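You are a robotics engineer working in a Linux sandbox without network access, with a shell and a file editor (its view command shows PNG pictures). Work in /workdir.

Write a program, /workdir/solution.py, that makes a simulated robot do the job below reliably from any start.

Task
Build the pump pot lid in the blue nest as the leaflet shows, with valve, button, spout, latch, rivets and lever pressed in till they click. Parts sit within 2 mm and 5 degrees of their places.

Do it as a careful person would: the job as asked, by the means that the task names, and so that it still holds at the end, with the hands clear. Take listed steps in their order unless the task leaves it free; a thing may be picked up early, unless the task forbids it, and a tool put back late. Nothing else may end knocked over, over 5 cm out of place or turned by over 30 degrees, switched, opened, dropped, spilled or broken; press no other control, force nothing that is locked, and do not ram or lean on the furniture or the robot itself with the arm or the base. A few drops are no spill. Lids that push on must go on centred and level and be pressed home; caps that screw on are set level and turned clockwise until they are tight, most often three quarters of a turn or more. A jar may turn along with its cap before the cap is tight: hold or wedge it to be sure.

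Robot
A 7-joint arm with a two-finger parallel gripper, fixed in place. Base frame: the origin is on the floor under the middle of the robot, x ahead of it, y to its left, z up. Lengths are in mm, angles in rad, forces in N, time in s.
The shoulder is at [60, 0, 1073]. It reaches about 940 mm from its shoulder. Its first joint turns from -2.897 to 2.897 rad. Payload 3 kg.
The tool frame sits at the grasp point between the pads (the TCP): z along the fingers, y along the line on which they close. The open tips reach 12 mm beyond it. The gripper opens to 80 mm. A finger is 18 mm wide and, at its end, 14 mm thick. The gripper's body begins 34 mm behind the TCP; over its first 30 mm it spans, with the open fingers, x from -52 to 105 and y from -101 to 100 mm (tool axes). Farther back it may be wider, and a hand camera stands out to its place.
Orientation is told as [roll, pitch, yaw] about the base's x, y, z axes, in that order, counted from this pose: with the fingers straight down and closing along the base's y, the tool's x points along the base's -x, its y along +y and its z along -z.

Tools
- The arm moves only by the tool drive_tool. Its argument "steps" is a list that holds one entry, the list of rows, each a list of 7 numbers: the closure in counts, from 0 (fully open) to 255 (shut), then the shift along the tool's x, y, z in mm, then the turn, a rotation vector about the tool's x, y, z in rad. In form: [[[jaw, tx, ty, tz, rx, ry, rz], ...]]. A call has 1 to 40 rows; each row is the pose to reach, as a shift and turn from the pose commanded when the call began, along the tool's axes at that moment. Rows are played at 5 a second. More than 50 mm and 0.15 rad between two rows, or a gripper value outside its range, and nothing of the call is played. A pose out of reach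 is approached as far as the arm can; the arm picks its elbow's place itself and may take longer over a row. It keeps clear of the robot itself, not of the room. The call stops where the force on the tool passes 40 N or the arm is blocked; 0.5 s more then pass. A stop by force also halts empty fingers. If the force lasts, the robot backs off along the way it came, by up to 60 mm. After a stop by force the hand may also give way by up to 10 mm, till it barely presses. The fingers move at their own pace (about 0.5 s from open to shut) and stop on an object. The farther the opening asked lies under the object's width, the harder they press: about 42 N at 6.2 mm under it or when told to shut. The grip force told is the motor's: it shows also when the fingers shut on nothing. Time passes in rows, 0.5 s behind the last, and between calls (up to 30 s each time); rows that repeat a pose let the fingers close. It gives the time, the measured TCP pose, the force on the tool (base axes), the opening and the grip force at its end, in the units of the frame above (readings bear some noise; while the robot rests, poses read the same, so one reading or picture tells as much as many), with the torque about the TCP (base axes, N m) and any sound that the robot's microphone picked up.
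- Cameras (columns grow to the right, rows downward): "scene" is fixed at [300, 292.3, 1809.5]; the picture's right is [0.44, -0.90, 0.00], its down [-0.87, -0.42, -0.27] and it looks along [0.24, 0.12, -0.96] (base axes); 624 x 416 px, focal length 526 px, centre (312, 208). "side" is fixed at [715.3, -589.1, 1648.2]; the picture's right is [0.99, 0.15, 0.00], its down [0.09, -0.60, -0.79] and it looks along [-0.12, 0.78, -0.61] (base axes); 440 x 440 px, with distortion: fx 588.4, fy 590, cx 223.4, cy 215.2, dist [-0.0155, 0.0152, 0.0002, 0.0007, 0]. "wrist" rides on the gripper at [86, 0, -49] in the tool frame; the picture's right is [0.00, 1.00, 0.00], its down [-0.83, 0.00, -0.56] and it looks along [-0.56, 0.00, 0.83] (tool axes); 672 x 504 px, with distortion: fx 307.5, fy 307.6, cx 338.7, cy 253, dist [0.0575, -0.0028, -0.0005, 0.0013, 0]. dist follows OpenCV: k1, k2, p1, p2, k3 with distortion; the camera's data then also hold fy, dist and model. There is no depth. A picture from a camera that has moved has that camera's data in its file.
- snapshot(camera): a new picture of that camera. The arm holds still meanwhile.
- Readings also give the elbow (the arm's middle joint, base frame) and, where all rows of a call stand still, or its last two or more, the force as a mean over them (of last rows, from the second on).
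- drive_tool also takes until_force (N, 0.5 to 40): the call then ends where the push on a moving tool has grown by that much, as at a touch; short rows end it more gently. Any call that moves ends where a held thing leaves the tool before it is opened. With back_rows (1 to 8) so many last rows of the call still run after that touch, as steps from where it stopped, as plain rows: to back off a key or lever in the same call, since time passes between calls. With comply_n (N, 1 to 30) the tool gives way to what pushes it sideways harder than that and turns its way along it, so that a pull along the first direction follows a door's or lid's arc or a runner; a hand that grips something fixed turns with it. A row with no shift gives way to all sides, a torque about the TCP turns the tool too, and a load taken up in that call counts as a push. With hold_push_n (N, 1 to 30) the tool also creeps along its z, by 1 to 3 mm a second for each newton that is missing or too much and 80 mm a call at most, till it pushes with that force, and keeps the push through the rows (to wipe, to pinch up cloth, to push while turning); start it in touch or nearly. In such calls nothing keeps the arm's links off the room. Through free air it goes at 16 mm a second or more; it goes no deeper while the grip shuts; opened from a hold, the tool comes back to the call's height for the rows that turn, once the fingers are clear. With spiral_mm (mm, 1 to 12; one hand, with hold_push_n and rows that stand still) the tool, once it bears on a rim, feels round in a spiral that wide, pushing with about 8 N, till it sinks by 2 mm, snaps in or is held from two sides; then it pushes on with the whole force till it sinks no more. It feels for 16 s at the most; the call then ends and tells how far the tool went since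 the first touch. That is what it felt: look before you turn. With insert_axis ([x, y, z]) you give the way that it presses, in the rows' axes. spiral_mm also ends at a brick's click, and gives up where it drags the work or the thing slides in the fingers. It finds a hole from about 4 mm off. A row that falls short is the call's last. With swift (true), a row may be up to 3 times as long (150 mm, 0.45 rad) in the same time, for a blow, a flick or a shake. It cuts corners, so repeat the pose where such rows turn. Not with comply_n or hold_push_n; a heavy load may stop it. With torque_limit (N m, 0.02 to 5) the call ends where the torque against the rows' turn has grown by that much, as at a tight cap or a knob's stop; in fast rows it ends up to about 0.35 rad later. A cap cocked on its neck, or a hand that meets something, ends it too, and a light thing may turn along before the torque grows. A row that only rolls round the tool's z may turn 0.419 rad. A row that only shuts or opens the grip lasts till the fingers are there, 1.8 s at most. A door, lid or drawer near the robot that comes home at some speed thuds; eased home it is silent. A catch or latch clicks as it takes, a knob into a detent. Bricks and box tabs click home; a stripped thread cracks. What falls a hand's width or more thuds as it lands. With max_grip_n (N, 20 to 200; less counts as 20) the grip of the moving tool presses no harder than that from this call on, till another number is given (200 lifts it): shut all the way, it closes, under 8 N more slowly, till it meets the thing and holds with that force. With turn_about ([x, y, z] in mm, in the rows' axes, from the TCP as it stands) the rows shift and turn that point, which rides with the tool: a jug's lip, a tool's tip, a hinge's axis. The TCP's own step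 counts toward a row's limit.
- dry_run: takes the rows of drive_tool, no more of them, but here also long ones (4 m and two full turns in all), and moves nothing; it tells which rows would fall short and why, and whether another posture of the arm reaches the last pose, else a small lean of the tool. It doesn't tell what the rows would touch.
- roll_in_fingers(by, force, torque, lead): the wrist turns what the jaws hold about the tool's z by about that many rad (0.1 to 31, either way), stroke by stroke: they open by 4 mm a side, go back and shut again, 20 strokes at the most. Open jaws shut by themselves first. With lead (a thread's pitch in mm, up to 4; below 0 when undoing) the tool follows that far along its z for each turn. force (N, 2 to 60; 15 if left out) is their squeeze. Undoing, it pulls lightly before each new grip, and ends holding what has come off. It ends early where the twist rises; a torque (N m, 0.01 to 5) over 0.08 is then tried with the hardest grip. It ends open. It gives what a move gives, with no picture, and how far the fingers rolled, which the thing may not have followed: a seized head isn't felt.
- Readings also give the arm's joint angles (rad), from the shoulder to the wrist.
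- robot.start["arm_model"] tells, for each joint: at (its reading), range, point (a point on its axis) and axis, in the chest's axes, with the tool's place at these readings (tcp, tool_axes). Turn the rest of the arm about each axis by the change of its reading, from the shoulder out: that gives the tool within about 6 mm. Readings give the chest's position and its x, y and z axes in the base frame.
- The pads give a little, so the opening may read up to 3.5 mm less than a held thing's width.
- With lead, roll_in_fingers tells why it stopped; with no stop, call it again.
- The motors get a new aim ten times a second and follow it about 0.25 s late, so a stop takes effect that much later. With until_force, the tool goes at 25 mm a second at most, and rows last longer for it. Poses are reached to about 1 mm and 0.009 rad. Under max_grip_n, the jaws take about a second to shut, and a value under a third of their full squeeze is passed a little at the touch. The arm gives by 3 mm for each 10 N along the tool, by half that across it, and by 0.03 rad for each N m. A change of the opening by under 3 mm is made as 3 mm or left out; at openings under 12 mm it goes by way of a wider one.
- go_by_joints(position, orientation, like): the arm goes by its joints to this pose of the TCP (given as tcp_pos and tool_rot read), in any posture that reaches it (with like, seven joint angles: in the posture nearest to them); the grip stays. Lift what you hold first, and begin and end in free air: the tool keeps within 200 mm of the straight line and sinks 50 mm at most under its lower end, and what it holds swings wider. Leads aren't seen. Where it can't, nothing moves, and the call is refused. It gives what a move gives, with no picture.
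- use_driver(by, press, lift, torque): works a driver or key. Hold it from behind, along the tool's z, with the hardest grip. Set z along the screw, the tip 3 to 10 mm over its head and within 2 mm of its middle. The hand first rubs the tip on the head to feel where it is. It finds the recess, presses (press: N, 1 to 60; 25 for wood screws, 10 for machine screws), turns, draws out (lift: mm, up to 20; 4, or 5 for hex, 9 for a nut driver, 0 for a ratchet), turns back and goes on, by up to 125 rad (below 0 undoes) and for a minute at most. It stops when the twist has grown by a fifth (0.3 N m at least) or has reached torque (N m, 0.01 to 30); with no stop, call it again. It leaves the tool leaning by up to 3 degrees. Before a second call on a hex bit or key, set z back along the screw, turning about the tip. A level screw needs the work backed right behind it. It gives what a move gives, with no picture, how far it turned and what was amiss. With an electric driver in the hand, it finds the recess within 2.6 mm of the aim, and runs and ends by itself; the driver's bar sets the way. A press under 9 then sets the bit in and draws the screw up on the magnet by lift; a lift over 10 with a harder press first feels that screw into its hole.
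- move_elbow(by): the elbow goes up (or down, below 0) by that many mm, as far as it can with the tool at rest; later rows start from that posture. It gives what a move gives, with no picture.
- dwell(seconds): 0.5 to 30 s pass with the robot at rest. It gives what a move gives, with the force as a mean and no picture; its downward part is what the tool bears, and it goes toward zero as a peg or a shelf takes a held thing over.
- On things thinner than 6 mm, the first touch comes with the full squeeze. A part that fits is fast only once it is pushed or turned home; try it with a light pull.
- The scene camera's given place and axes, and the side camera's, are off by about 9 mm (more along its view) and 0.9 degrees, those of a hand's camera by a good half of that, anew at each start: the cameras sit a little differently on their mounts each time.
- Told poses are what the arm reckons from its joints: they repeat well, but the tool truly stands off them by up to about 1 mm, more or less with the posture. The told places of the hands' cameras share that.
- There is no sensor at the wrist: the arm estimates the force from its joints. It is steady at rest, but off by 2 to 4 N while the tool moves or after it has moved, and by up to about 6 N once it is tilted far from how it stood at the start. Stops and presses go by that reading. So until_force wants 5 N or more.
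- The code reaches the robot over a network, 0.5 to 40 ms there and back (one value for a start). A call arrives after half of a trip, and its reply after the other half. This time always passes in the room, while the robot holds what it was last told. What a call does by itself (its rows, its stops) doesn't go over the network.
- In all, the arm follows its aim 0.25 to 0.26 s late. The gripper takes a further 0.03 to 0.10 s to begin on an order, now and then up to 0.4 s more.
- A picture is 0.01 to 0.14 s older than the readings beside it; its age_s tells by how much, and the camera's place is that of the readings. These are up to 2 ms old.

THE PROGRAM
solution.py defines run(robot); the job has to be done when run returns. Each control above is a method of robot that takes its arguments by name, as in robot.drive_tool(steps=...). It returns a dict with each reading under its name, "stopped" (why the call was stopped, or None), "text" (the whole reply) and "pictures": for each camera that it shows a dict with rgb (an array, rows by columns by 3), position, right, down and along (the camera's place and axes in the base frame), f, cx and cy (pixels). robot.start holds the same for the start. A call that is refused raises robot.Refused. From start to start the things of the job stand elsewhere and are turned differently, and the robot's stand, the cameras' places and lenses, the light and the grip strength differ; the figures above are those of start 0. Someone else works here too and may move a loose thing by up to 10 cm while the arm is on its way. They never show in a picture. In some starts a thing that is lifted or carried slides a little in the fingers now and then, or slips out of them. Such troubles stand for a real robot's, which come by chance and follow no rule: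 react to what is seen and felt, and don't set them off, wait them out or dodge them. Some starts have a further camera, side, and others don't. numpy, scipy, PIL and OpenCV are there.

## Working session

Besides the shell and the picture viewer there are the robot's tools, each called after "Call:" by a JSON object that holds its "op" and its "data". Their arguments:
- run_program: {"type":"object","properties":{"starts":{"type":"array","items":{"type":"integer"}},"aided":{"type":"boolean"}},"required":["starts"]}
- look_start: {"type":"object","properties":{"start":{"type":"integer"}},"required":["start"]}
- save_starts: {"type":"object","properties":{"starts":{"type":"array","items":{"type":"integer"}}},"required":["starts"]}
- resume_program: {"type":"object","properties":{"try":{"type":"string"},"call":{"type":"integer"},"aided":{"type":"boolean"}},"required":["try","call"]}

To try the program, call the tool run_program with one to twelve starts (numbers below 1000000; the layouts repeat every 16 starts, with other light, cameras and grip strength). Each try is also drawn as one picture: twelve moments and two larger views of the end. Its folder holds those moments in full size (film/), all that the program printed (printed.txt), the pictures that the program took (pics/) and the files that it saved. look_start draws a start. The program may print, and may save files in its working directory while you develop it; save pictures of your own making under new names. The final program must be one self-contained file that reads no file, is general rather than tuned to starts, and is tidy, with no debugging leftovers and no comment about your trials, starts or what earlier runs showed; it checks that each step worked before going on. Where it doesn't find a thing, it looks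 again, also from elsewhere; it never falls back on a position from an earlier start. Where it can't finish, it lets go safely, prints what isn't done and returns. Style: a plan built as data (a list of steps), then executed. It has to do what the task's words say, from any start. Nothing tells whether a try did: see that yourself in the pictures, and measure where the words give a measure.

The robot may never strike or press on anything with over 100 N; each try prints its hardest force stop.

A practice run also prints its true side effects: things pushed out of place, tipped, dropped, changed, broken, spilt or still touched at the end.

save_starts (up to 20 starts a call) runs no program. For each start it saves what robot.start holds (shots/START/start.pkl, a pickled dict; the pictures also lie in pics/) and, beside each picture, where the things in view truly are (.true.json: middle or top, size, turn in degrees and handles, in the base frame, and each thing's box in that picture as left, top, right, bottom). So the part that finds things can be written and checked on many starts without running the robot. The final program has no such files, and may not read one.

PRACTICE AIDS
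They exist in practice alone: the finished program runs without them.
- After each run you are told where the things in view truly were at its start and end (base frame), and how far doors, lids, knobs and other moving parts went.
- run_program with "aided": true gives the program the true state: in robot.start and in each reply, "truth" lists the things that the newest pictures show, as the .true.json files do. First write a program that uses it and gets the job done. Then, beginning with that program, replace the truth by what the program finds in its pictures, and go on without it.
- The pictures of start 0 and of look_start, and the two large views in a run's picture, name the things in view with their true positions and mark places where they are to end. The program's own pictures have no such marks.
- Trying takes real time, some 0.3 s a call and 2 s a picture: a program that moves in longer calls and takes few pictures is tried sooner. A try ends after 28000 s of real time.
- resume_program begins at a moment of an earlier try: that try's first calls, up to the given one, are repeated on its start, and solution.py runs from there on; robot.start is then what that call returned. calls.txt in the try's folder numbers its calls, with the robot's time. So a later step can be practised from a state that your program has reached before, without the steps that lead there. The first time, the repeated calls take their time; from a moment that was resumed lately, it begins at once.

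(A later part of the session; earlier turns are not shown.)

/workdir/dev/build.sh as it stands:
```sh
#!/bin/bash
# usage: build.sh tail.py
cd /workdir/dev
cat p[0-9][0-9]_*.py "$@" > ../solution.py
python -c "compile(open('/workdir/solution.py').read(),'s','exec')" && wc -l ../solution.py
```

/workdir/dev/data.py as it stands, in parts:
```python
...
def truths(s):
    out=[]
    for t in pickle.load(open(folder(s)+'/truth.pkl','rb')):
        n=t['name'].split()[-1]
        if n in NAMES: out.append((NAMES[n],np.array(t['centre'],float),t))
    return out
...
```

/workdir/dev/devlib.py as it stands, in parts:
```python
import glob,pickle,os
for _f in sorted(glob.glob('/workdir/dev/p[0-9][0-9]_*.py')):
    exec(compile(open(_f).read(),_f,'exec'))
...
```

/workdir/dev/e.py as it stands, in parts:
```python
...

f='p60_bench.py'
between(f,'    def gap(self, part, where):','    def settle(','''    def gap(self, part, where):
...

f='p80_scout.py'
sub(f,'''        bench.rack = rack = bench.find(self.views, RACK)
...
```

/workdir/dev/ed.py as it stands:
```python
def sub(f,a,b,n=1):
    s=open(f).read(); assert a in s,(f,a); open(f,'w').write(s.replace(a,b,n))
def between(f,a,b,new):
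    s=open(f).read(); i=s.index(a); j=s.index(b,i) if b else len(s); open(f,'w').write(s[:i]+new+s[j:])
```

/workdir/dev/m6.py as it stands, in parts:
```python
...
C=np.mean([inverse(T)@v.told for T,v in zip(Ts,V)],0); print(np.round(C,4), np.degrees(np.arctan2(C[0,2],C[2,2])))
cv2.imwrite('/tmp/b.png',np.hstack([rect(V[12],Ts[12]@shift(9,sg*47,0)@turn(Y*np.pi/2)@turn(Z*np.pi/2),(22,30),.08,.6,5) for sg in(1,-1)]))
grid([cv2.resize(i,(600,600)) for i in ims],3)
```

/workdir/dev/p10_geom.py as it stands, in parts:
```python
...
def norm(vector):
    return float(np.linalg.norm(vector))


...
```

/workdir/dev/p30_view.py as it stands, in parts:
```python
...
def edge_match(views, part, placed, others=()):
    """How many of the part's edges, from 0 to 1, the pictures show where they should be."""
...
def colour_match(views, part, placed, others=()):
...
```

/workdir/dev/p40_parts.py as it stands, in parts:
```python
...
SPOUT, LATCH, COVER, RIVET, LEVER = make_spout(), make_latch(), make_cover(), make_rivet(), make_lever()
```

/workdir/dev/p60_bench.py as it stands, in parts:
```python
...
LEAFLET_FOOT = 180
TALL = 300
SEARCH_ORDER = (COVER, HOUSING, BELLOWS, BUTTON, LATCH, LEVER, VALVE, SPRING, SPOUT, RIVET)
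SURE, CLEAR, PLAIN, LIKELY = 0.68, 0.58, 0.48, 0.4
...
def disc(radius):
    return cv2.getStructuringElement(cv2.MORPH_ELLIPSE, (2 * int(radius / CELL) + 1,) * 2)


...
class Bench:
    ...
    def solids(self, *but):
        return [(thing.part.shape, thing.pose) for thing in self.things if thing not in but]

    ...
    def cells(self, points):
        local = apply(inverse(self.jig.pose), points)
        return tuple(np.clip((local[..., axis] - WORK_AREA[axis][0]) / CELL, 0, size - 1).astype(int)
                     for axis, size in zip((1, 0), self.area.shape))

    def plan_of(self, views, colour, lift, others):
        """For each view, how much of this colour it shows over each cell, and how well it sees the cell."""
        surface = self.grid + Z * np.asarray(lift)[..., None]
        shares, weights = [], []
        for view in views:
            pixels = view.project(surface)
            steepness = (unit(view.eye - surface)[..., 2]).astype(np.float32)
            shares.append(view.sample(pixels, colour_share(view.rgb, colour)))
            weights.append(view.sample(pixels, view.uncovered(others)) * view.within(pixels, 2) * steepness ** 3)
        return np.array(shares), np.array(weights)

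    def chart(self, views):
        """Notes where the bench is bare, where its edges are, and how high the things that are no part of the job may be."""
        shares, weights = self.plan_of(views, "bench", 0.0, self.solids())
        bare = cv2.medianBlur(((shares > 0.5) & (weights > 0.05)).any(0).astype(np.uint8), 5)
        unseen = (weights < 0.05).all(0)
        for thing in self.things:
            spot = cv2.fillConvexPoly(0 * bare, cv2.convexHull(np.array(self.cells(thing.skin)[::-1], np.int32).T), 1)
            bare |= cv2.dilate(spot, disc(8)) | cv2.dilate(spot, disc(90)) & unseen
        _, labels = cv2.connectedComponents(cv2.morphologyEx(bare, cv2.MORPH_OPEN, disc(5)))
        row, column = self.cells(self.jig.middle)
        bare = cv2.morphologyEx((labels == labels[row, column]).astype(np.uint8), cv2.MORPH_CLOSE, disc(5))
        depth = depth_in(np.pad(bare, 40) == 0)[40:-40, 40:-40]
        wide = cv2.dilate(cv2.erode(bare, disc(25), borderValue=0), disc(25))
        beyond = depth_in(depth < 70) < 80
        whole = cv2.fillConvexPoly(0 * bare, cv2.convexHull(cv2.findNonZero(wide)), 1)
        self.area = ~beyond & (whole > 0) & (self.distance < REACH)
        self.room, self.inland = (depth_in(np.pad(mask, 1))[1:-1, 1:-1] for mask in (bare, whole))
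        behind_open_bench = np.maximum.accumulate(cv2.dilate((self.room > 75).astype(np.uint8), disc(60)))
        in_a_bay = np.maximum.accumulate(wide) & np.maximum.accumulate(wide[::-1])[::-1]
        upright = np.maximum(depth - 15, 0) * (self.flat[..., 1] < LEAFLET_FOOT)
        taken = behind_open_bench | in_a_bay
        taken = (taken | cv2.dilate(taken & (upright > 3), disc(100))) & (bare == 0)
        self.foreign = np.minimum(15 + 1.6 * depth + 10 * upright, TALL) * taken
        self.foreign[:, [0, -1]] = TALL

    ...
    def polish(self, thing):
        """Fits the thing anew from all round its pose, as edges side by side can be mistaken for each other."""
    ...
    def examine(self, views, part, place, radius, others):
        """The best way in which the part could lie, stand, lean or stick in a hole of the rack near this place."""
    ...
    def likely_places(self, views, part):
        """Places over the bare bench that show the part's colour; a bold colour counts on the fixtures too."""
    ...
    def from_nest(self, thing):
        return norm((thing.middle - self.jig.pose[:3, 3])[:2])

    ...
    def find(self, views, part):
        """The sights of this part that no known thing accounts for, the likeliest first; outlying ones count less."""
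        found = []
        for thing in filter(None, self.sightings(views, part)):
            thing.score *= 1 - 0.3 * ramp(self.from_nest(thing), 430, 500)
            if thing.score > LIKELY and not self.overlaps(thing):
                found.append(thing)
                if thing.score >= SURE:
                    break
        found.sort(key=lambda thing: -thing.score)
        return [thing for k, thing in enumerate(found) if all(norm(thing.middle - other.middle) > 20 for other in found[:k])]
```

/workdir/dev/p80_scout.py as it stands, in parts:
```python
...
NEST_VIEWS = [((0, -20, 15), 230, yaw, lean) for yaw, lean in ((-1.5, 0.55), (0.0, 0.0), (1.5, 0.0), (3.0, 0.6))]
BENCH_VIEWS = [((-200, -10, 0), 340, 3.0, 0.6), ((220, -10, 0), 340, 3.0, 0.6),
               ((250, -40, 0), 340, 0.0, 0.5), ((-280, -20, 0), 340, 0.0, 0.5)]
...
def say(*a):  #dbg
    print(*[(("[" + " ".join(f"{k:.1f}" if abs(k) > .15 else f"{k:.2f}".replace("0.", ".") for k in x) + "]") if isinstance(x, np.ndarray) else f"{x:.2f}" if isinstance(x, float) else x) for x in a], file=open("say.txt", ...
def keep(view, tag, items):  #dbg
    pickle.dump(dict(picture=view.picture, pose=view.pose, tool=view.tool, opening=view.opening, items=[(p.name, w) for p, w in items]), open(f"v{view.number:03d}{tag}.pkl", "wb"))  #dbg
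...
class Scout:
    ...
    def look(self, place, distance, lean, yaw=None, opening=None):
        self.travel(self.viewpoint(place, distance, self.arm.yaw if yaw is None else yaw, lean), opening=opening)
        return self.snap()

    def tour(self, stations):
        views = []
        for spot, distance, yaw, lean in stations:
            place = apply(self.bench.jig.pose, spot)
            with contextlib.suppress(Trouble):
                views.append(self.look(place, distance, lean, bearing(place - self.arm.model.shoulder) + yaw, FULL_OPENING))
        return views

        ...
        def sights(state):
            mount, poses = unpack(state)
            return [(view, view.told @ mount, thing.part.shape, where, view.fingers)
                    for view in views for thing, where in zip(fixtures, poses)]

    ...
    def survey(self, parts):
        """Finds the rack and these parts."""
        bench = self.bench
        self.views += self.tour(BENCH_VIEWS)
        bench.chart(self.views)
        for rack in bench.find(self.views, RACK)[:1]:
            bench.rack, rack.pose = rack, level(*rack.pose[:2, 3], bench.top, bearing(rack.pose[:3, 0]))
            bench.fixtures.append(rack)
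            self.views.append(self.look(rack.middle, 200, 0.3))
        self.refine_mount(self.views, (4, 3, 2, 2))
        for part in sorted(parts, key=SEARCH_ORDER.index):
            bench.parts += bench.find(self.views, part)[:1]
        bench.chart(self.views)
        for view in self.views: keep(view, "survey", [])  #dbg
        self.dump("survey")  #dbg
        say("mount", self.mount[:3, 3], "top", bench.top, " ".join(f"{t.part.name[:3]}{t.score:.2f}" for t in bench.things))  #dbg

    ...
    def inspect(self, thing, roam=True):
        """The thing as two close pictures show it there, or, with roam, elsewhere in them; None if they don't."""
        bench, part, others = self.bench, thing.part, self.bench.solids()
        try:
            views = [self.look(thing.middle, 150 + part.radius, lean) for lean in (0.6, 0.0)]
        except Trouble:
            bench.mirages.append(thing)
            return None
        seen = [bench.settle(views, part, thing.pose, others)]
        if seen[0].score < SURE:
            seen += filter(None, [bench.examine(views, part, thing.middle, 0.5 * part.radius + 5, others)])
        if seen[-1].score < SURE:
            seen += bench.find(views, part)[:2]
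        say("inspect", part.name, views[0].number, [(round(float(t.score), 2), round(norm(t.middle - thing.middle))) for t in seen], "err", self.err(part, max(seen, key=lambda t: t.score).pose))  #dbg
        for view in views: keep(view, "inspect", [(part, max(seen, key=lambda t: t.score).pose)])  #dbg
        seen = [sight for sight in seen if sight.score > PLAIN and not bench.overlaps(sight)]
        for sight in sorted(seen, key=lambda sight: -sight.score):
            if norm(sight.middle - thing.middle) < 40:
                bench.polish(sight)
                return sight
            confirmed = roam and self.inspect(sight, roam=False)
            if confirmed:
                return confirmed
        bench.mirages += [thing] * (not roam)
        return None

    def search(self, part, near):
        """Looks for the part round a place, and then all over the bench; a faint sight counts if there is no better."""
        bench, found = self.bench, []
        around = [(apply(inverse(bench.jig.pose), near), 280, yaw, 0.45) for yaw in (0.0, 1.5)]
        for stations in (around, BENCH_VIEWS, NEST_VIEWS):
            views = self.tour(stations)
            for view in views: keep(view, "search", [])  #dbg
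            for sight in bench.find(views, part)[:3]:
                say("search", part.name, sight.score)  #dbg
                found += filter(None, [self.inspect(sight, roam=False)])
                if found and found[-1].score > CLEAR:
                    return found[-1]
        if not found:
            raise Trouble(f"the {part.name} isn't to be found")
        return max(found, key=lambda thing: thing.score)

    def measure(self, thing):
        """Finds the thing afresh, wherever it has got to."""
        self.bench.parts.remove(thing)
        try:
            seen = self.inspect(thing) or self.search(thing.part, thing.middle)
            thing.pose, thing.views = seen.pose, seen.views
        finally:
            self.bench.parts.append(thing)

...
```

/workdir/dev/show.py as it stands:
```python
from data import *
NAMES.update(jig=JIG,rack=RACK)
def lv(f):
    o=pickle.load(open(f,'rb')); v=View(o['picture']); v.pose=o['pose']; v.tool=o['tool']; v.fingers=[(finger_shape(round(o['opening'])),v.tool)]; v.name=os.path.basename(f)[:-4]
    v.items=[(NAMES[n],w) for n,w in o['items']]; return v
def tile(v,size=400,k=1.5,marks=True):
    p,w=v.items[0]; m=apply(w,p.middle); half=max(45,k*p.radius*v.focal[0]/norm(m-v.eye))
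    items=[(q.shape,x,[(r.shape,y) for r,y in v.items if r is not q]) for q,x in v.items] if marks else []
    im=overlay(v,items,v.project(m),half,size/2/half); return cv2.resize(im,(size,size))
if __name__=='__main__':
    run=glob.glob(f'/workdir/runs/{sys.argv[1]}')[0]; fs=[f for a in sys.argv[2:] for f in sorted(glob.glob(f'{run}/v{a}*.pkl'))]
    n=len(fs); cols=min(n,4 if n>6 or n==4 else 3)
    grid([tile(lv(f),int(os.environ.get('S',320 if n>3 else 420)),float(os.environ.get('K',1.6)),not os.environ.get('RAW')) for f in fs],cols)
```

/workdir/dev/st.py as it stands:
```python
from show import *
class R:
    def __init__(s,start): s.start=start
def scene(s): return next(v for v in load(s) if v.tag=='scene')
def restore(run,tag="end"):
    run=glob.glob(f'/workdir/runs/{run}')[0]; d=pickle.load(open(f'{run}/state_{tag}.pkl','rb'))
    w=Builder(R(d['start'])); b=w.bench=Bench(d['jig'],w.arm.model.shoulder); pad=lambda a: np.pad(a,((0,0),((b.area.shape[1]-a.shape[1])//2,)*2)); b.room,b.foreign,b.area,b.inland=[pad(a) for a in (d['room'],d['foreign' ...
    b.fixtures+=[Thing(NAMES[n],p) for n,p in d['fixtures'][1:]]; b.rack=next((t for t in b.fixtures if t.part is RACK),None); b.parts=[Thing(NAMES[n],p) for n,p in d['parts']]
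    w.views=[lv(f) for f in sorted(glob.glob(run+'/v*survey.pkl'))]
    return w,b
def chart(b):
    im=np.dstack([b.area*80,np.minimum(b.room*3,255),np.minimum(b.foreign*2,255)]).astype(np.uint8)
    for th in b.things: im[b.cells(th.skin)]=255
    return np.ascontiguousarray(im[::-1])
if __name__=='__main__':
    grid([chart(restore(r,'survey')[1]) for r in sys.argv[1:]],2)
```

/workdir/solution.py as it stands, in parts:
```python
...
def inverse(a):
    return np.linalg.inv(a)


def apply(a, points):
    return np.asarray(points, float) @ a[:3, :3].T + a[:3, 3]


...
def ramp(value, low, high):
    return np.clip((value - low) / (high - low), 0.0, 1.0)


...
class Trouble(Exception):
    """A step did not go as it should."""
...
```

View /tmp/a.png

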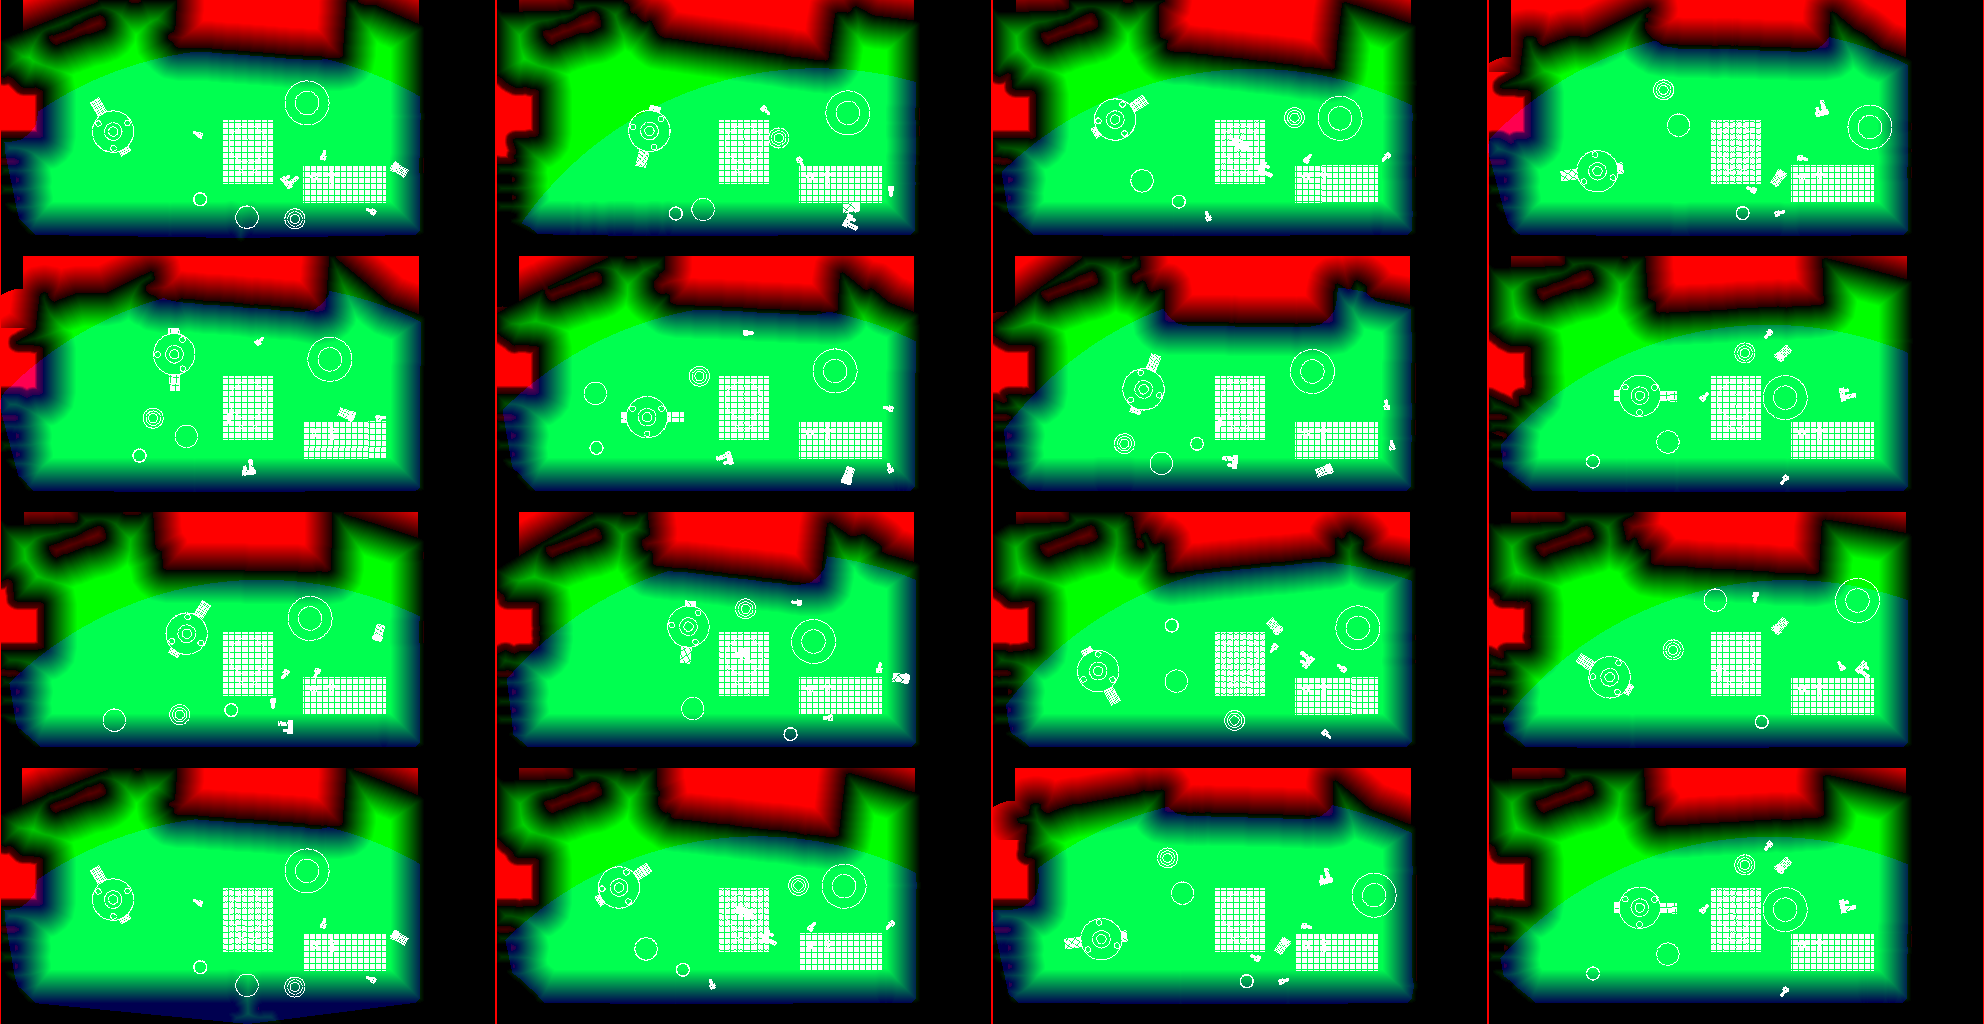

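```bash
cd /workdir/dev; export OMP_NUM_THREADS=1; cat > /tmp/q.py <<'E'
import sys; sys.path.insert(0,'/workdir/dev')
from st import *
w,b=restore('023_start48','survey')
b.parts=[t for t in b.parts if t.part is not SPOUT and t.part is not RIVET]
c=[c for p,c,_ in truths(0) if p is SPOUT][0]; print(c)
b.chart(w.views)
print([ (p.round(), round(norm((p-c)[:2]))) for p in b.likely_places(w.views,SPOUT)])
t=b.examine(w.views,SPOUT,c,15,b.solids()); print(t.score,t.middle,[v.name for v in t.views], edge_match(t.views,SPOUT,t.pose,b.solids()), colour_match(t.views,SPOUT,t.pose,b.solids()))
ims=[]
for v in t.views:
    v.items=[(SPOUT,t.pose)]; ims.append(tile(v,400,2))
cv2.imwrite('/tmp/b.png',np.hstack(ims))
E
python /tmp/q.py; sed -n '/^def make_spout/,/^def make_latch/p' p40_parts.py
```

```text
[552. 319. 761.]
[(array([190., 845., 750.]), 638), (array([544., 318., 750.]), 8), (array([ 93., 836., 750.]), 691), (array([219., 855., 750.]), 631), (array([162., 855., 750.]), 663), (array([644., 117., 750.]), 222), (array([214., 532., 750.]), 400), (array([470., 558., 750.]), 253), (array([654., 301., 750.]), 104), (array([488., 205., 750.]), 131), (array([292., 359., 750.]), 263), (array([238., 878., 750.]), 641)]
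0.4852719864240623 [551.39555959 317.86586409 759.13829368] ['v002survey', 'v001survey', 'v003survey'] 0.48976594049713074 0.990824282169342
def make_spout():
    shape = Shape().box(-10.6, 10.6, 0, 23, 1, 11).box(-10, 10, 0, 23.6, 1, 11).box(-10, 10, 0, 23, 0.4, 11.6)
    shape.box(-2, 2, -8.6, 0, 1, 11).box(-2, 2, -8, 0, 0.4, 11.6)
    half = [(10, 23)] + [(2 + 8 * math.cos(angle), -8 * math.sin(angle)) for angle in np.linspace(0, math.pi / 2, 5)]
    rim = half + [(-x, y) for x, y in half[::-1]] + half[:1]
    for (a, b), z in itertools.product(zip(rim, rim[1:]), (1, 11)):
        shape.rod(0.6, (*a, z), (*b, z), int(math.dist(a, b) / 2.5))
    for side in (-1, 1):
        shape.tube(8.6, 1, 11, (2 * side, 0)).tube(8, 0.4, 11.6, (2 * side, 0))
        shape.flank(8.6, 1, 11, (2 * side, 0), 4).flank(0.6, 1, 11, (10 * side, 23), 4)
    for radius, length, at in ((4.55, 24.8, (0, 0)), (3.05, 10.8, (0, 16))):
        shape.tube(radius, 1.5 - length, 0, at).tube(radius - 1.3, -length, 1.5 - length, at)
        shape.flank(radius, 1.5 - length, -1, at).ring(radius - 1.3, -length, at).ring(radius, 1.5 - length, at, count=12)
    pins = np.vstack([line_points((0, 0, -8), (0, 0, -22)), line_points((0, 16, -5), (0, 16, -9), 3)])
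    return Part("spout", shape, [("pale", pins)], [ON_LEFT, ON_RIGHT, UPSIDE_DOWN, ON_BACK],
                [turn(Y * 1.33), turn(Y * -1.33), turn(X * -1.23)], peg=24.8, holes=[(71, -12, 0)])


def make_latch():
```

```bash
cd /workdir/dev; python - <<'E'
from ed import *
f='p60_bench.py'
sub(f,'''TALL = 300
''','''OUTLYING = 450
TALL = 300
''')
sub(f,'''        upright = np.maximum(depth - 15, 0) * (self.flat[..., 1] < LEAFLET_FOOT)
''','''        upright = np.maximum(depth - 15, 0) * (self.flat[..., 1] < LEAFLET_FOOT) * (np.abs(self.flat[..., 0]) > OUTLYING)
''')
sub(f,'ramp(self.from_nest(thing), 430, 500)','ramp(self.from_nest(thing), OUTLYING - 20, OUTLYING + 50)')
sub(f,'''            spot = cv2.fillConvexPoly(0 * bare, cv2.convexHull(np.array(self.cells(thing.skin)[::-1], np.int32).T), 1)
            bare |= cv2.dilate(spot, disc(8)) | cv2.dilate(spot, disc(90)) & unseen
''','''            bare |= self.footprint(thing, 8) | self.footprint(thing, 90) & unseen
''')
sub(f,'''    def plan_of(self''','''    def footprint(self, thing, margin):
        hull = cv2.convexHull(np.array(self.cells(thing.skin)[::-1], np.int32).T)
        return cv2.dilate(cv2.fillConvexPoly(np.zeros(self.area.shape, np.uint8), hull, 1), disc(margin))

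    def plan_of(self''')
f='p80_scout.py'
sub(f,'''            self.views.append(self.look(rack.middle, 200, 0.3))
''','''            with contextlib.suppress(Trouble):
                self.views.append(self.look(rack.middle, 200, 0.3))
''')
sub(f,'''            bench.parts += bench.find(self.views, part)[:1]
''','''            sights = bench.find(self.views, part)
            bench.parts += (self.confirm(sights) if sights and sights[0].score < CLEAR else sights)[:1]
''')
sub(f,'''                bench.polish(sight)
                return sight
''','''                bench.polish(sight)
                bench.foreign[bench.footprint(sight, 12) > 0] = 0
                return sight
''')
between(f,'    def search(self','    def measure(self','''    def confirm(self, sights):
        """What close looks make of the first few sights, the best first."""
        found = []
        for sight in sights[:3]:
            say("confirm", sight.part.name, sight.score)  #dbg
            if all(thing.score < CLEAR for thing in found):
                found += filter(None, [self.inspect(sight, roam=False)])
        return sorted(found, key=lambda thing: -thing.score)

    def search(self, part, near):
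        """Looks for the part round a place, and then all over the bench; a faint sight counts if there is no better."""
        bench, found = self.bench, []
        around = [(apply(inverse(bench.jig.pose), near), 280, yaw, 0.45) for yaw in (0.0, 1.5)]
        for stations in (around, BENCH_VIEWS, NEST_VIEWS):
            if all(thing.score < CLEAR for thing in found):
                views = self.tour(stations)
                for view in views: keep(view, "search", [])  #dbg
                found += self.confirm(bench.find(views, part)) if views else []
        if not found:
            raise Trouble(f"the {part.name} isn't to be found")
        return max(found, key=lambda thing: thing.score)

''')
E
./build.sh; python -m pyflakes ../solution.py 2>/dev/null | head; cd ..
```

```text
2256 ../solution.py
```

Call:
{"op": "run_program", "data": {"starts": [48,50,32,35,39,47], "aided": true}}

```text
start 48: the program ran to its end; ended at 1270 s after 969 calls; force stops 0; side effects: none; picture: runs/024_start48/film.png
truly, at the start (base frame, mm): black lid housing middle [327.0, 730.0, 779.0], turned 166.0 degrees; large steel spring middle [359.0, 443.0, 766.0], turned 1.0 degrees; white pump bellows middle [409.0, 328.0, 770.0], turned -140.0 degrees; blue lid cover middle [718.0, 425.0, 764.0], turned -154.0 degrees; green air valve middle [600.0, 282.0, 781.0], turned -45.0 degrees; grey pump button middle [491.0, 241.0, 764.0], turned -140.0 degrees; chrome spout middle [552.0, 319.0, 761.0], turned -25.0 degrees; red thumb latch middle [763.0, 143.0, 757.0], turned -166.0 degrees; white push rivet middle [469.0, 563.0, 756.0], turned 108.0 degrees; white push rivet middle [640.0, 121.0, 756.0], turned 111.0 degrees; white push rivet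 middle [655.0, 303.0, 756.0], turned 32.0 degrees; yellow lock lever middle [630.0, 250.0, 783.0], turned -45.0 degrees
truly, at the end (base frame, mm): black lid housing middle [532.0, 447.0, 791.0], turned -45.0 degrees; large steel spring middle [542.0, 456.0, 796.0], turned 20.0 degrees; white pump bellows middle [541.0, 456.0, 800.0], turned -149.0 degrees; blue lid cover middle [542.0, 456.0, 827.0], turned -45.0 degrees; green air valve middle [541.0, 456.0, 792.0], turned 12.0 degrees; grey pump button middle [541.0, 456.0, 828.0], turned -143.0 degrees; chrome spout middle [490.0, 404.0, 794.0], turned -44.0 degrees; red thumb latch middle [585.0, 501.0, 809.0], turned -45.0 degrees; white push rivet middle [582.0, 468.0, 822.0], turned -125.0 degrees; white push rivet middle [531.0, 416.0, 822.0], turned -125.0 degrees; white push rivet middle [511.0, 486.0, 822.0], turned -79.0 degrees; yellow lock lever middle [566.0, 421.0, 827.0], turned -44.0 degrees; leaflet middle [788.0, 661.0, 883.0], turned -49.0 degrees
Trying again, as the rivet slipped out.
Trying again, as the cover isn't where it was.
The lid is built.

start 50: the program ran to its end; ended at 1394 s after 799 calls; force stops 0; side effects: pl rivet on the floor; picture: runs/024_start50/film.png
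truly, at the start (base frame, mm): black lid housing middle [376.0, 789.0, 779.0], turned 79.0 degrees; large steel spring middle [331.0, 533.0, 766.0], turned -112.0 degrees; white pump bellows middle [302.0, 635.0, 770.0], turned 33.0 degrees; blue lid cover middle [763.0, 396.0, 764.0], turned -29.0 degrees; green air valve middle [599.0, 352.0, 781.0], turned -45.0 degrees; grey pump button middle [684.0, 477.0, 764.0], turned 61.0 degrees; chrome spout middle [541.0, 435.0, 769.0], turned -75.0 degrees; red thumb latch middle [540.0, 528.0, 767.0], turned -166.0 degrees; white push rivet middle [775.0, 246.0, 756.0], turned -180.0 degrees; white push rivet middle [636.0, 381.0, 756.0], turned 6.0 degrees; white push rivet middle [357.0, 457.0, 756.0], turned 62.0 degrees; yellow lock lever middle [630.0, 320.0, 783.0], turned -45.0 degrees
truly, at the end (base frame, mm): black lid housing middle [531.0, 517.0, 791.0], turned -45.0 degrees; large steel spring middle [540.0, 527.0, 796.0], turned -77.0 degrees; white pump bellows middle [540.0, 527.0, 800.0], turned 68.0 degrees; blue lid cover middle [541.0, 527.0, 827.0], turned -45.0 degrees; green air valve middle [541.0, 527.0, 792.0], turned -3.0 degrees; grey pump button middle [540.0, 527.0, 828.0], turned 16.0 degrees; chrome spout middle [489.0, 475.0, 794.0], turned -45.0 degrees; red thumb latch middle [585.0, 572.0, 809.0], turned -45.0 degrees; white push rivet middle [628.0, 267.0, 778.0], turned -99.0 degrees; white push rivet middle [571.0, 324.0, 778.0], turned 138.0 degrees; white push rivet middle [473.0, 42.0, 6.0], turned -52.0 degrees; yellow lock lever middle [630.0, 320.0, 783.0], turned -45.0 degrees; leaflet middle [779.0, 714.0, 883.0], turned -51.0 degrees
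Trying again, as the rivet slipped out.
Trying again, as the rivet isn't where it was.
Trying again, as the rivet isn't where it was.
Trying again, as the rivet isn't where it was.
Trying again, as the fingers didn't get the rivet.
Stopped, as there is no way to take the rivet. Not done: rivet, rivet, rivet, lever.

start 32: the program ran to its end; ended at 1642 s after 863 calls; force stops 0; side effects: pl spout on the floor; picture: runs/024_start32/film.png
truly, at the start (base frame, mm): black lid housing middle [328.0, 730.0, 779.0], turned 166.0 degrees; large steel spring middle [359.0, 443.0, 766.0], turned 1.0 degrees; white pump bellows middle [409.0, 328.0, 770.0], turned -140.0 degrees; blue lid cover middle [718.0, 424.0, 764.0], turned -154.0 degrees; green air valve middle [600.0, 281.0, 781.0], turned -45.0 degrees; grey pump button middle [491.0, 241.0, 764.0], turned -140.0 degrees; chrome spout middle [552.0, 319.0, 761.0], turned -25.0 degrees; red thumb latch middle [763.0, 143.0, 757.0], turned -166.0 degrees; white push rivet middle [469.0, 562.0, 756.0], turned 108.0 degrees; white push rivet middle [640.0, 120.0, 756.0], turned 111.0 degrees; white push rivet middle [655.0, 303.0, 756.0], turned 32.0 degrees; yellow lock lever middle [630.0, 249.0, 783.0], turned -45.0 degrees
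truly, at the end (base frame, mm): black lid housing middle [532.0, 446.0, 791.0], turned -45.0 degrees; large steel spring middle [542.0, 455.0, 796.0], turned 15.0 degrees; white pump bellows middle [542.0, 456.0, 800.0], turned -124.0 degrees; blue lid cover middle [718.0, 424.0, 764.0], turned -154.0 degrees; green air valve middle [541.0, 456.0, 792.0], turned -63.0 degrees; grey pump button middle [542.0, 456.0, 828.0], turned -145.0 degrees; chrome spout middle [848.0, 389.0, 18.0], turned -118.0 degrees; red thumb latch middle [586.0, 500.0, 809.0], turned -45.0 degrees; white push rivet middle [571.0, 253.0, 778.0], turned 61.0 degrees; white push rivet middle [628.0, 197.0, 778.0], turned -104.0 degrees; white push rivet middle [599.0, 225.0, 778.0], turned -121.0 degrees; yellow lock lever middle [630.0, 249.0, 783.0], turned -45.0 degrees; leaflet middle [789.0, 661.0, 883.0], turned -49.0 degrees
Trying again, as the latch slipped out.
Trying again, as the latch slipped out.
Trying again, as the latch slipped out.
Trying again, as the rivet slipped out.
Trying again, as the spout slipped out.
Stopped, as the spout isn't to be found. Not done: spout, cover, rivet, rivet, rivet, lever.

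start 35: the program ran to its end; ended at 1053 s after 783 calls; force stops 0; side effects: none; picture: runs/024_start35/film.png
truly, at the start (base frame, mm): black lid housing middle [166.0, 661.0, 779.0], turned -127.0 degrees; large steel spring middle [360.0, 322.0, 766.0], turned 113.0 degrees; white pump bellows middle [402.0, 591.0, 770.0], turned 76.0 degrees; blue lid cover middle [737.0, 249.0, 764.0], turned -54.0 degrees; green air valve middle [529.0, 281.0, 781.0], turned -45.0 degrees; grey pump button middle [438.0, 680.0, 764.0], turned 51.0 degrees; chrome spout middle [683.0, 369.0, 761.0], turned 41.0 degrees; red thumb latch middle [485.0, 321.0, 757.0], turned 99.0 degrees; white push rivet middle [426.0, 257.0, 756.0], turned -27.0 degrees; white push rivet middle [562.0, 313.0, 756.0], turned -57.0 degrees; white push rivet middle [417.0, 349.0, 756.0], turned 110.0 degrees; yellow lock lever middle [559.0, 249.0, 783.0], turned -45.0 degrees
truly, at the end (base frame, mm): black lid housing middle [462.0, 447.0, 791.0], turned -45.0 degrees; large steel spring middle [471.0, 456.0, 796.0], turned 109.0 degrees; white pump bellows middle [472.0, 457.0, 800.0], turned 68.0 degrees; blue lid cover middle [471.0, 457.0, 827.0], turned -45.0 degrees; green air valve middle [471.0, 457.0, 792.0], turned -67.0 degrees; grey pump button middle [472.0, 457.0, 828.0], turned 7.0 degrees; chrome spout middle [419.0, 404.0, 794.0], turned -44.0 degrees; red thumb latch middle [515.0, 501.0, 809.0], turned -45.0 degrees; white push rivet middle [460.0, 416.0, 822.0], turned 17.0 degrees; white push rivet middle [441.0, 486.0, 822.0], turned -113.0 degrees; white push rivet middle [512.0, 468.0, 822.0], turned 96.0 degrees; yellow lock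 lever middle [495.0, 422.0, 827.0], turned -44.0 degrees; leaflet middle [723.0, 679.0, 883.0], turned -46.0 degrees
The lid is built.

start 39: the program ran to its end; ended at 987 s after 738 calls; force stops 0; side effects: none; picture: runs/024_start39/film.png
truly, at the start (base frame, mm): black lid housing middle [253.0, 699.0, 779.0], turned 116.0 degrees; large steel spring middle [398.0, 653.0, 766.0], turned -32.0 degrees; white pump bellows middle [465.0, 572.0, 770.0], turned 22.0 degrees; blue lid cover middle [578.0, 418.0, 764.0], turned -176.0 degrees; green air valve middle [423.0, 317.0, 781.0], turned -45.0 degrees; grey pump button middle [307.0, 308.0, 764.0], turned -43.0 degrees; chrome spout middle [373.0, 233.0, 761.0], turned -102.0 degrees; red thumb latch middle [534.0, 125.0, 757.0], turned -48.0 degrees; white push rivet middle [393.0, 544.0, 764.0], turned 24.0 degrees; white push rivet middle [284.0, 531.0, 756.0], turned -42.0 degrees; white push rivet middle [362.0, 318.0, 756.0], turned -66.0 degrees; yellow lock lever middle [453.0, 285.0, 783.0], turned -45.0 degrees
truly, at the end (base frame, mm): black lid housing middle [354.0, 483.0, 791.0], turned -44.0 degrees; large steel spring middle [363.0, 492.0, 796.0], turned -35.0 degrees; white pump bellows middle [363.0, 493.0, 800.0], turned 40.0 degrees; blue lid cover middle [364.0, 493.0, 827.0], turned -44.0 degrees; green air valve middle [364.0, 492.0, 792.0], turned -64.0 degrees; grey pump button middle [363.0, 493.0, 828.0], turned -5.0 degrees; chrome spout middle [313.0, 439.0, 794.0], turned -44.0 degrees; red thumb latch middle [407.0, 538.0, 809.0], turned -44.0 degrees; white push rivet middle [354.0, 452.0, 822.0], turned -134.0 degrees; white push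 rivet middle [333.0, 522.0, 822.0], turned -138.0 degrees; white push rivet middle [404.0, 504.0, 822.0], turned -67.0 degrees; yellow lock lever middle [389.0, 459.0, 827.0], turned -43.0 degrees; leaflet middle [584.0, 696.0, 883.0], turned -44.0 degrees
Trying again, as the spout isn't where it was.
The lid is built.

start 47: the program ran to its end; ended at 997 s after 784 calls; force stops 1, the hardest at 40 N; side effects: none; picture: runs/024_start47/film.png
truly, at the start (base frame, mm): black lid housing middle [120.0, 760.0, 779.0], turned 84.0 degrees; large steel spring middle [391.0, 587.0, 766.0], turned 40.0 degrees; white pump bellows middle [258.0, 547.0, 770.0], turned 137.0 degrees; blue lid cover middle [668.0, 302.0, 764.0], turned 93.0 degrees; green air valve middle [494.0, 317.0, 781.0], turned -45.0 degrees; grey pump button middle [387.0, 334.0, 764.0], turned -121.0 degrees; chrome spout middle [443.0, 244.0, 761.0], turned 136.0 degrees; red thumb latch middle [603.0, 405.0, 757.0], turned 113.0 degrees; white push rivet middle [323.0, 566.0, 756.0], turned -73.0 degrees; white push rivet middle [453.0, 416.0, 759.0], turned -7.0 degrees; white push rivet middle [545.0, 486.0, 756.0], turned -54.0 degrees; yellow lock lever middle [524.0, 285.0, 783.0], turned -45.0 degrees
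truly, at the end (base frame, mm): black lid housing middle [425.0, 481.0, 791.0], turned -45.0 degrees; large steel spring middle [435.0, 492.0, 796.0], turned -87.0 degrees; white pump bellows middle [435.0, 490.0, 800.0], turned 173.0 degrees; blue lid cover middle [434.0, 491.0, 827.0], turned -45.0 degrees; green air valve middle [434.0, 491.0, 792.0], turned -4.0 degrees; grey pump button middle [435.0, 490.0, 828.0], turned -147.0 degrees; chrome spout middle [382.0, 439.0, 794.0], turned -45.0 degrees; red thumb latch middle [479.0, 535.0, 809.0], turned -45.0 degrees; white push rivet middle [475.0, 501.0, 822.0], turned -57.0 degrees; white push rivet middle [423.0, 450.0, 822.0], turned 135.0 degrees; white push rivet middle [405.0, 521.0, 822.0], turned -126.0 degrees; yellow lock lever middle [458.0, 456.0, 827.0], turned -46.0 degrees; leaflet middle [652.0, 699.0, 883.0], turned -30.0 degrees
The lid is built.
```

```bash
cd /workdir/runs; for r in 024_start50 024_start32 024_start48; do echo == $r; grep -n -B5 -A3 "left the tool\|thud" $r/log.txt | cut -c1-200 | sed 's/\[[-0-9., ]*\] \(\[[^0-9]*\|\[.*\)$/\1/' ; done
```

```text
== 024_start50
168-343.1 [-0.4, 0.1, 1.2] 19.4 [0.92, 0.56, 0.04, 2.45, -0.11, -0.3, -0.02] []
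169-344.5 [-0.7, 0.5, 1.5] 19.4 [0.92, 0.59, 0.04, 2.44, -0.11, -0.31, -0.02] []
170-345.4 [0.1, -0.3, 0.3] 11.6 [0.91, 0.59, 0.04, 2.44, -0.11, -0.32, -0.02] []
171-347.2 [-1.2, 0.2, -0.5] 11.6 [0.89, 0.5, 0.06, 2.48, -0.12, -0.26, -0.02] []
172-348.3 [-2.9, 1.6, -0.6] 11.6 [0.82, 0.33, 0.13, 2.52, -0.14, -0.14, -0.0] []
173:350.3 [-1.5, -0.7, -1.4] 0.0 [0.65, 0.39, 0.06, 2.4, 0.49, 0.16, 0.28] ['stopped: the held thing left the tool']
174:351.2 [-1.5, -0.6, -1.4] 19.0 [0.65, 0.39, 0.06, 2.4, 0.49, 0.16, 0.28] ['heard: thud, thud']
175-353.2 [-0.5, 0.2, 0.1] 19.0 [0.7, 0.29, 0.0, 2.42, 0.43, 0.24, 0.34] []
176-355.6 [0.6, -1.5, 0.7] 19.0 [0.53, 0.7, 0.01, 1.65, 0.26, 1.34, 0.34] []
177-356.3 [0.6, -1.4, 0.8] 19.0 [0.53, 0.7, 0.01, 1.65, 0.26, 1.34, 0.34] []
== 024_start32
77-168.2 [-2.3, -1.6, 0.6] 30.0 [0.14, 0.94, 0.04, 1.41, 0.3, 0.83, -1.87] []
78-169.5 [-2.4, -0.8, 0.6] 30.0 [0.14, 0.96, 0.04, 1.41, 0.3, 0.83, -1.87] []
79-170.4 [-2.5, -0.9, 0.6] 23.1 [0.14, 0.96, 0.04, 1.41, 0.3, 0.83, -1.87] []
80-172.1 [0.0, -0.7, 0.8] 23.1 [0.14, 0.9, 0.04, 1.43, 0.29, 0.86, -1.86] []
81-172.9 [-0.3, -0.2, 1.2] 11.5 [0.14, 0.86, 0.04, 1.45, 0.28, 0.88, -1.84] []
82:173.5 [-0.1, -0.7, 1.4] 0.0 [0.14, 0.86, 0.04, 1.45, 0.28, 0.88, -1.85] ['stopped: the held thing left the tool']
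83-174.4 [-0.1, -0.7, 1.3] 30.0 [0.14, 0.86, 0.04, 1.45, 0.28, 0.88, -1.85] []
84-176.3 [-0.5, 1.2, 0.5] 30.0 [0.13, 0.79, 0.04, 1.46, 0.28, 0.93, -1.83] []
85-178.3 [-0.3, -1.4, 2.3] 30.0 [0.4, 0.94, -0.0, 1.25, -0.62, 1.21, -1.01] []
--
91-191.5 [-0.7, -0.5, -0.4] 30.0 [0.13, 0.93, 0.04, 1.44, -0.05, 0.78, -1.63] []
92-192.8 [0.4, -1.7, 1.2] 30.0 [0.13, 0.94, 0.04, 1.43, -0.05, 0.77, -1.63] []
93-193.7 [0.4, -1.7, 1.4] 23.1 [0.13, 0.94, 0.04, 1.43, -0.05, 0.77, -1.63] []
94-195.4 [-0.2, 1.5, -0.2] 23.1 [0.13, 0.88, 0.05, 1.46, -0.05, 0.81, -1.63] []
95-196.2 [0.3, -1.5, 0.3] 23.1 [0.13, 0.85, 0.05, 1.47, -0.05, 0.83, -1.63] []
96:197.7 [-21.1, 27.6, 0.3] 0.0 [0.58, 0.71, 0.08, 1.72, -0.04, 0.71, -2.0] ['stopped: the held thing left the tool']
97-199.3 [0.8, -0.7, 0.1] 30.0 [0.45, 0.75, 0.0, 1.66, -0.02, 0.74, -1.95] []
98-202.0 [0.0, -1.0, 0.1] 30.0 [0.45, 0.68, 0.01, 1.66, -0.02, 0.8, -1.94] []
99-204.0 [0.0, -0.5, 1.2] 30.0 [0.82, 0.69, 0.01, 1.7, -0.81, 0.9, -1.05] []
--
123-242.4 [-1.4, -0.9, -0.5] 46.0 [0.3, 0.92, 0.01, 1.45, 0.0, 0.77, -0.41] []
124-243.7 [-1.7, 0.4, 1.1] 46.0 [0.3, 0.94, 0.01, 1.44, -0.0, 0.76, -0.41] []
125-245.1 [-1.7, 0.3, 1.1] 38.9 [0.3, 0.94, 0.01, 1.44, -0.0, 0.76, -0.41] []
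126-246.8 [-0.6, -0.1, -0.4] 38.9 [0.3, 0.88, 0.01, 1.46, -0.0, 0.8, -0.41] []
127-247.6 [0.0, -0.7, -0.3] 38.9 [0.3, 0.85, 0.01, 1.48, -0.0, 0.82, -0.41] []
128:249.5 [-7.8, 2.8, 3.6] 0.0 [1.02, 0.61, 0.02, 1.92, -0.02, 0.61, -0.41] ['stopped: the held thing left the tool']
129-251.1 [-1.0, 0.1, 0.0] 46.0 [1.02, 0.61, 0.03, 1.92, -0.02, 0.6, -0.41] []
130-253.1 [0.3, -1.0, -0.7] 46.0 [1.01, 0.54, 0.02, 1.92, -0.03, 0.68, -0.41] []
131-255.3 [0.0, -0.9, 0.2] 46.0 [1.16, 1.01, 0.0, 1.07, -0.27, 1.61, -0.41] []
--
169-321.0 [0.4, 0.7, -0.5] 19.1 [0.94, 0.85, -0.0, 1.59, 0.0, 0.7, -0.96] []
170-322.5 [0.8, 1.0, 0.4] 19.1 [0.94, 0.87, -0.0, 1.58, 0.0, 0.69, -0.96] []
171-323.4 [0.5, 1.4, 0.7] 11.5 [0.94, 0.87, -0.0, 1.58, 0.0, 0.69, -0.96] []
172-325.1 [-0.2, -1.2, -0.2] 11.5 [0.93, 0.81, 0.0, 1.61, 0.0, 0.73, -0.95] []
173-326.6 [0.3, 0.6, 0.9] 0.0 [1.1, 0.63, 0.04, 1.98, -0.04, 0.54, -1.45] []
174:327.1 [0.2, 0.9, 1.1] 0.0 [1.1, 0.63, 0.04, 1.98, -0.04, 0.54, -1.45] ['stopped in row 1: the held thing left the tool']
175-328.0 [0.1, 0.0, 1.1] 18.9 [1.1, 0.63, 0.04, 1.98, -0.04, 0.54, -1.45] []
176-329.9 [-0.5, -1.1, 0.2] 18.9 [1.09, 0.55, 0.04, 2.0, -0.04, 0.6, -1.45] []
177-331.6 [0.7, -2.2, 0.7] 18.9 [1.33, 0.64, 0.02, 1.81, -0.71, 1.01, -0.81] []
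--
469-751.8 [-1.6, -0.8, 0.8] 30.2 [0.24, 0.7, 0.01, 1.75, 0.04, 0.74, -0.56] []
470-753.1 [-1.6, 0.1, 2.1] 30.2 [0.23, 0.72, 0.01, 1.75, 0.04, 0.72, -0.56] []
471-754.0 [-1.6, 0.1, 2.1] 21.2 [0.23, 0.72, 0.01, 1.75, 0.04, 0.72, -0.56] []
472-755.7 [-0.2, -0.5, -0.5] 21.2 [0.23, 0.66, 0.02, 1.76, 0.04, 0.77, -0.56] []
473-756.5 [0.8, -1.7, -0.2] 10.3 [0.23, 0.6, 0.02, 1.77, 0.04, 0.83, -0.56] []
474:757.1 [1.1, -1.5, 0.7] 0.0 [0.23, 0.6, 0.02, 1.77, 0.04, 0.83, -0.56] ['stopped: the held thing left the tool']
475:758.0 [1.2, -1.5, 0.6] 29.0 [0.23, 0.6, 0.02, 1.77, 0.04, 0.83, -0.56] ['heard: thud']
476:759.9 [2.0, -1.1, 0.4] 29.0 [0.23, 0.54, 0.02, 1.76, 0.03, 0.89, -0.56] ['heard: thud']
477-761.2 [2.0, -1.1, 0.4] 0.0 [0.23, 0.54, 0.02, 1.76, 0.03, 0.89, -0.56] []
478-762.9 [-0.1, -1.6, 1.2] 0.0 [0.74, 0.58, 0.02, 1.75, -0.02, 0.8, 0.01] []
479-763.8 [-0.1, 0.6, 2.0] 0.0 [0.74, 0.6, 0.03, 1.76, -0.02, 0.78, 0.01] []
== 024_start48
181-356.2 [-0.7, 0.7, -0.5] 19.5 [0.47, 0.84, 0.01, 1.56, -0.03, 0.91, -0.07] []
182-357.5 [0.5, 0.9, 0.3] 19.5 [0.47, 0.86, 0.01, 1.55, -0.03, 0.9, -0.07] []
183-358.5 [-0.2, -1.0, -1.4] 11.5 [0.47, 0.87, 0.0, 1.54, -0.03, 0.91, -0.07] []
184-360.2 [0.2, 0.1, -1.1] 11.5 [0.47, 0.81, 0.01, 1.56, -0.03, 0.95, -0.07] []
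185-361.0 [0.0, -0.6, -1.1] 11.5 [0.47, 0.78, 0.01, 1.57, -0.03, 0.97, -0.07] []
186:362.4 [-1.1, 2.2, -3.1] 0.0 [0.71, 0.7, 0.01, 1.72, 0.07, 0.86, 0.28] ['stopped: the held thing left the tool']
187-363.3 [-0.4, 1.0, -0.4] 19.0 [0.7, 0.7, 0.0, 1.72, 0.07, 0.86, 0.27] []
188-365.3 [0.6, 0.3, -1.6] 19.0 [0.7, 0.64, 0.0, 1.73, 0.07, 0.92, 0.28] []
189-367.1 [-0.5, 1.5, -1.2] 19.0 [0.66, 0.95, 0.03, 1.1, 0.08, 1.53, 0.24] []
```

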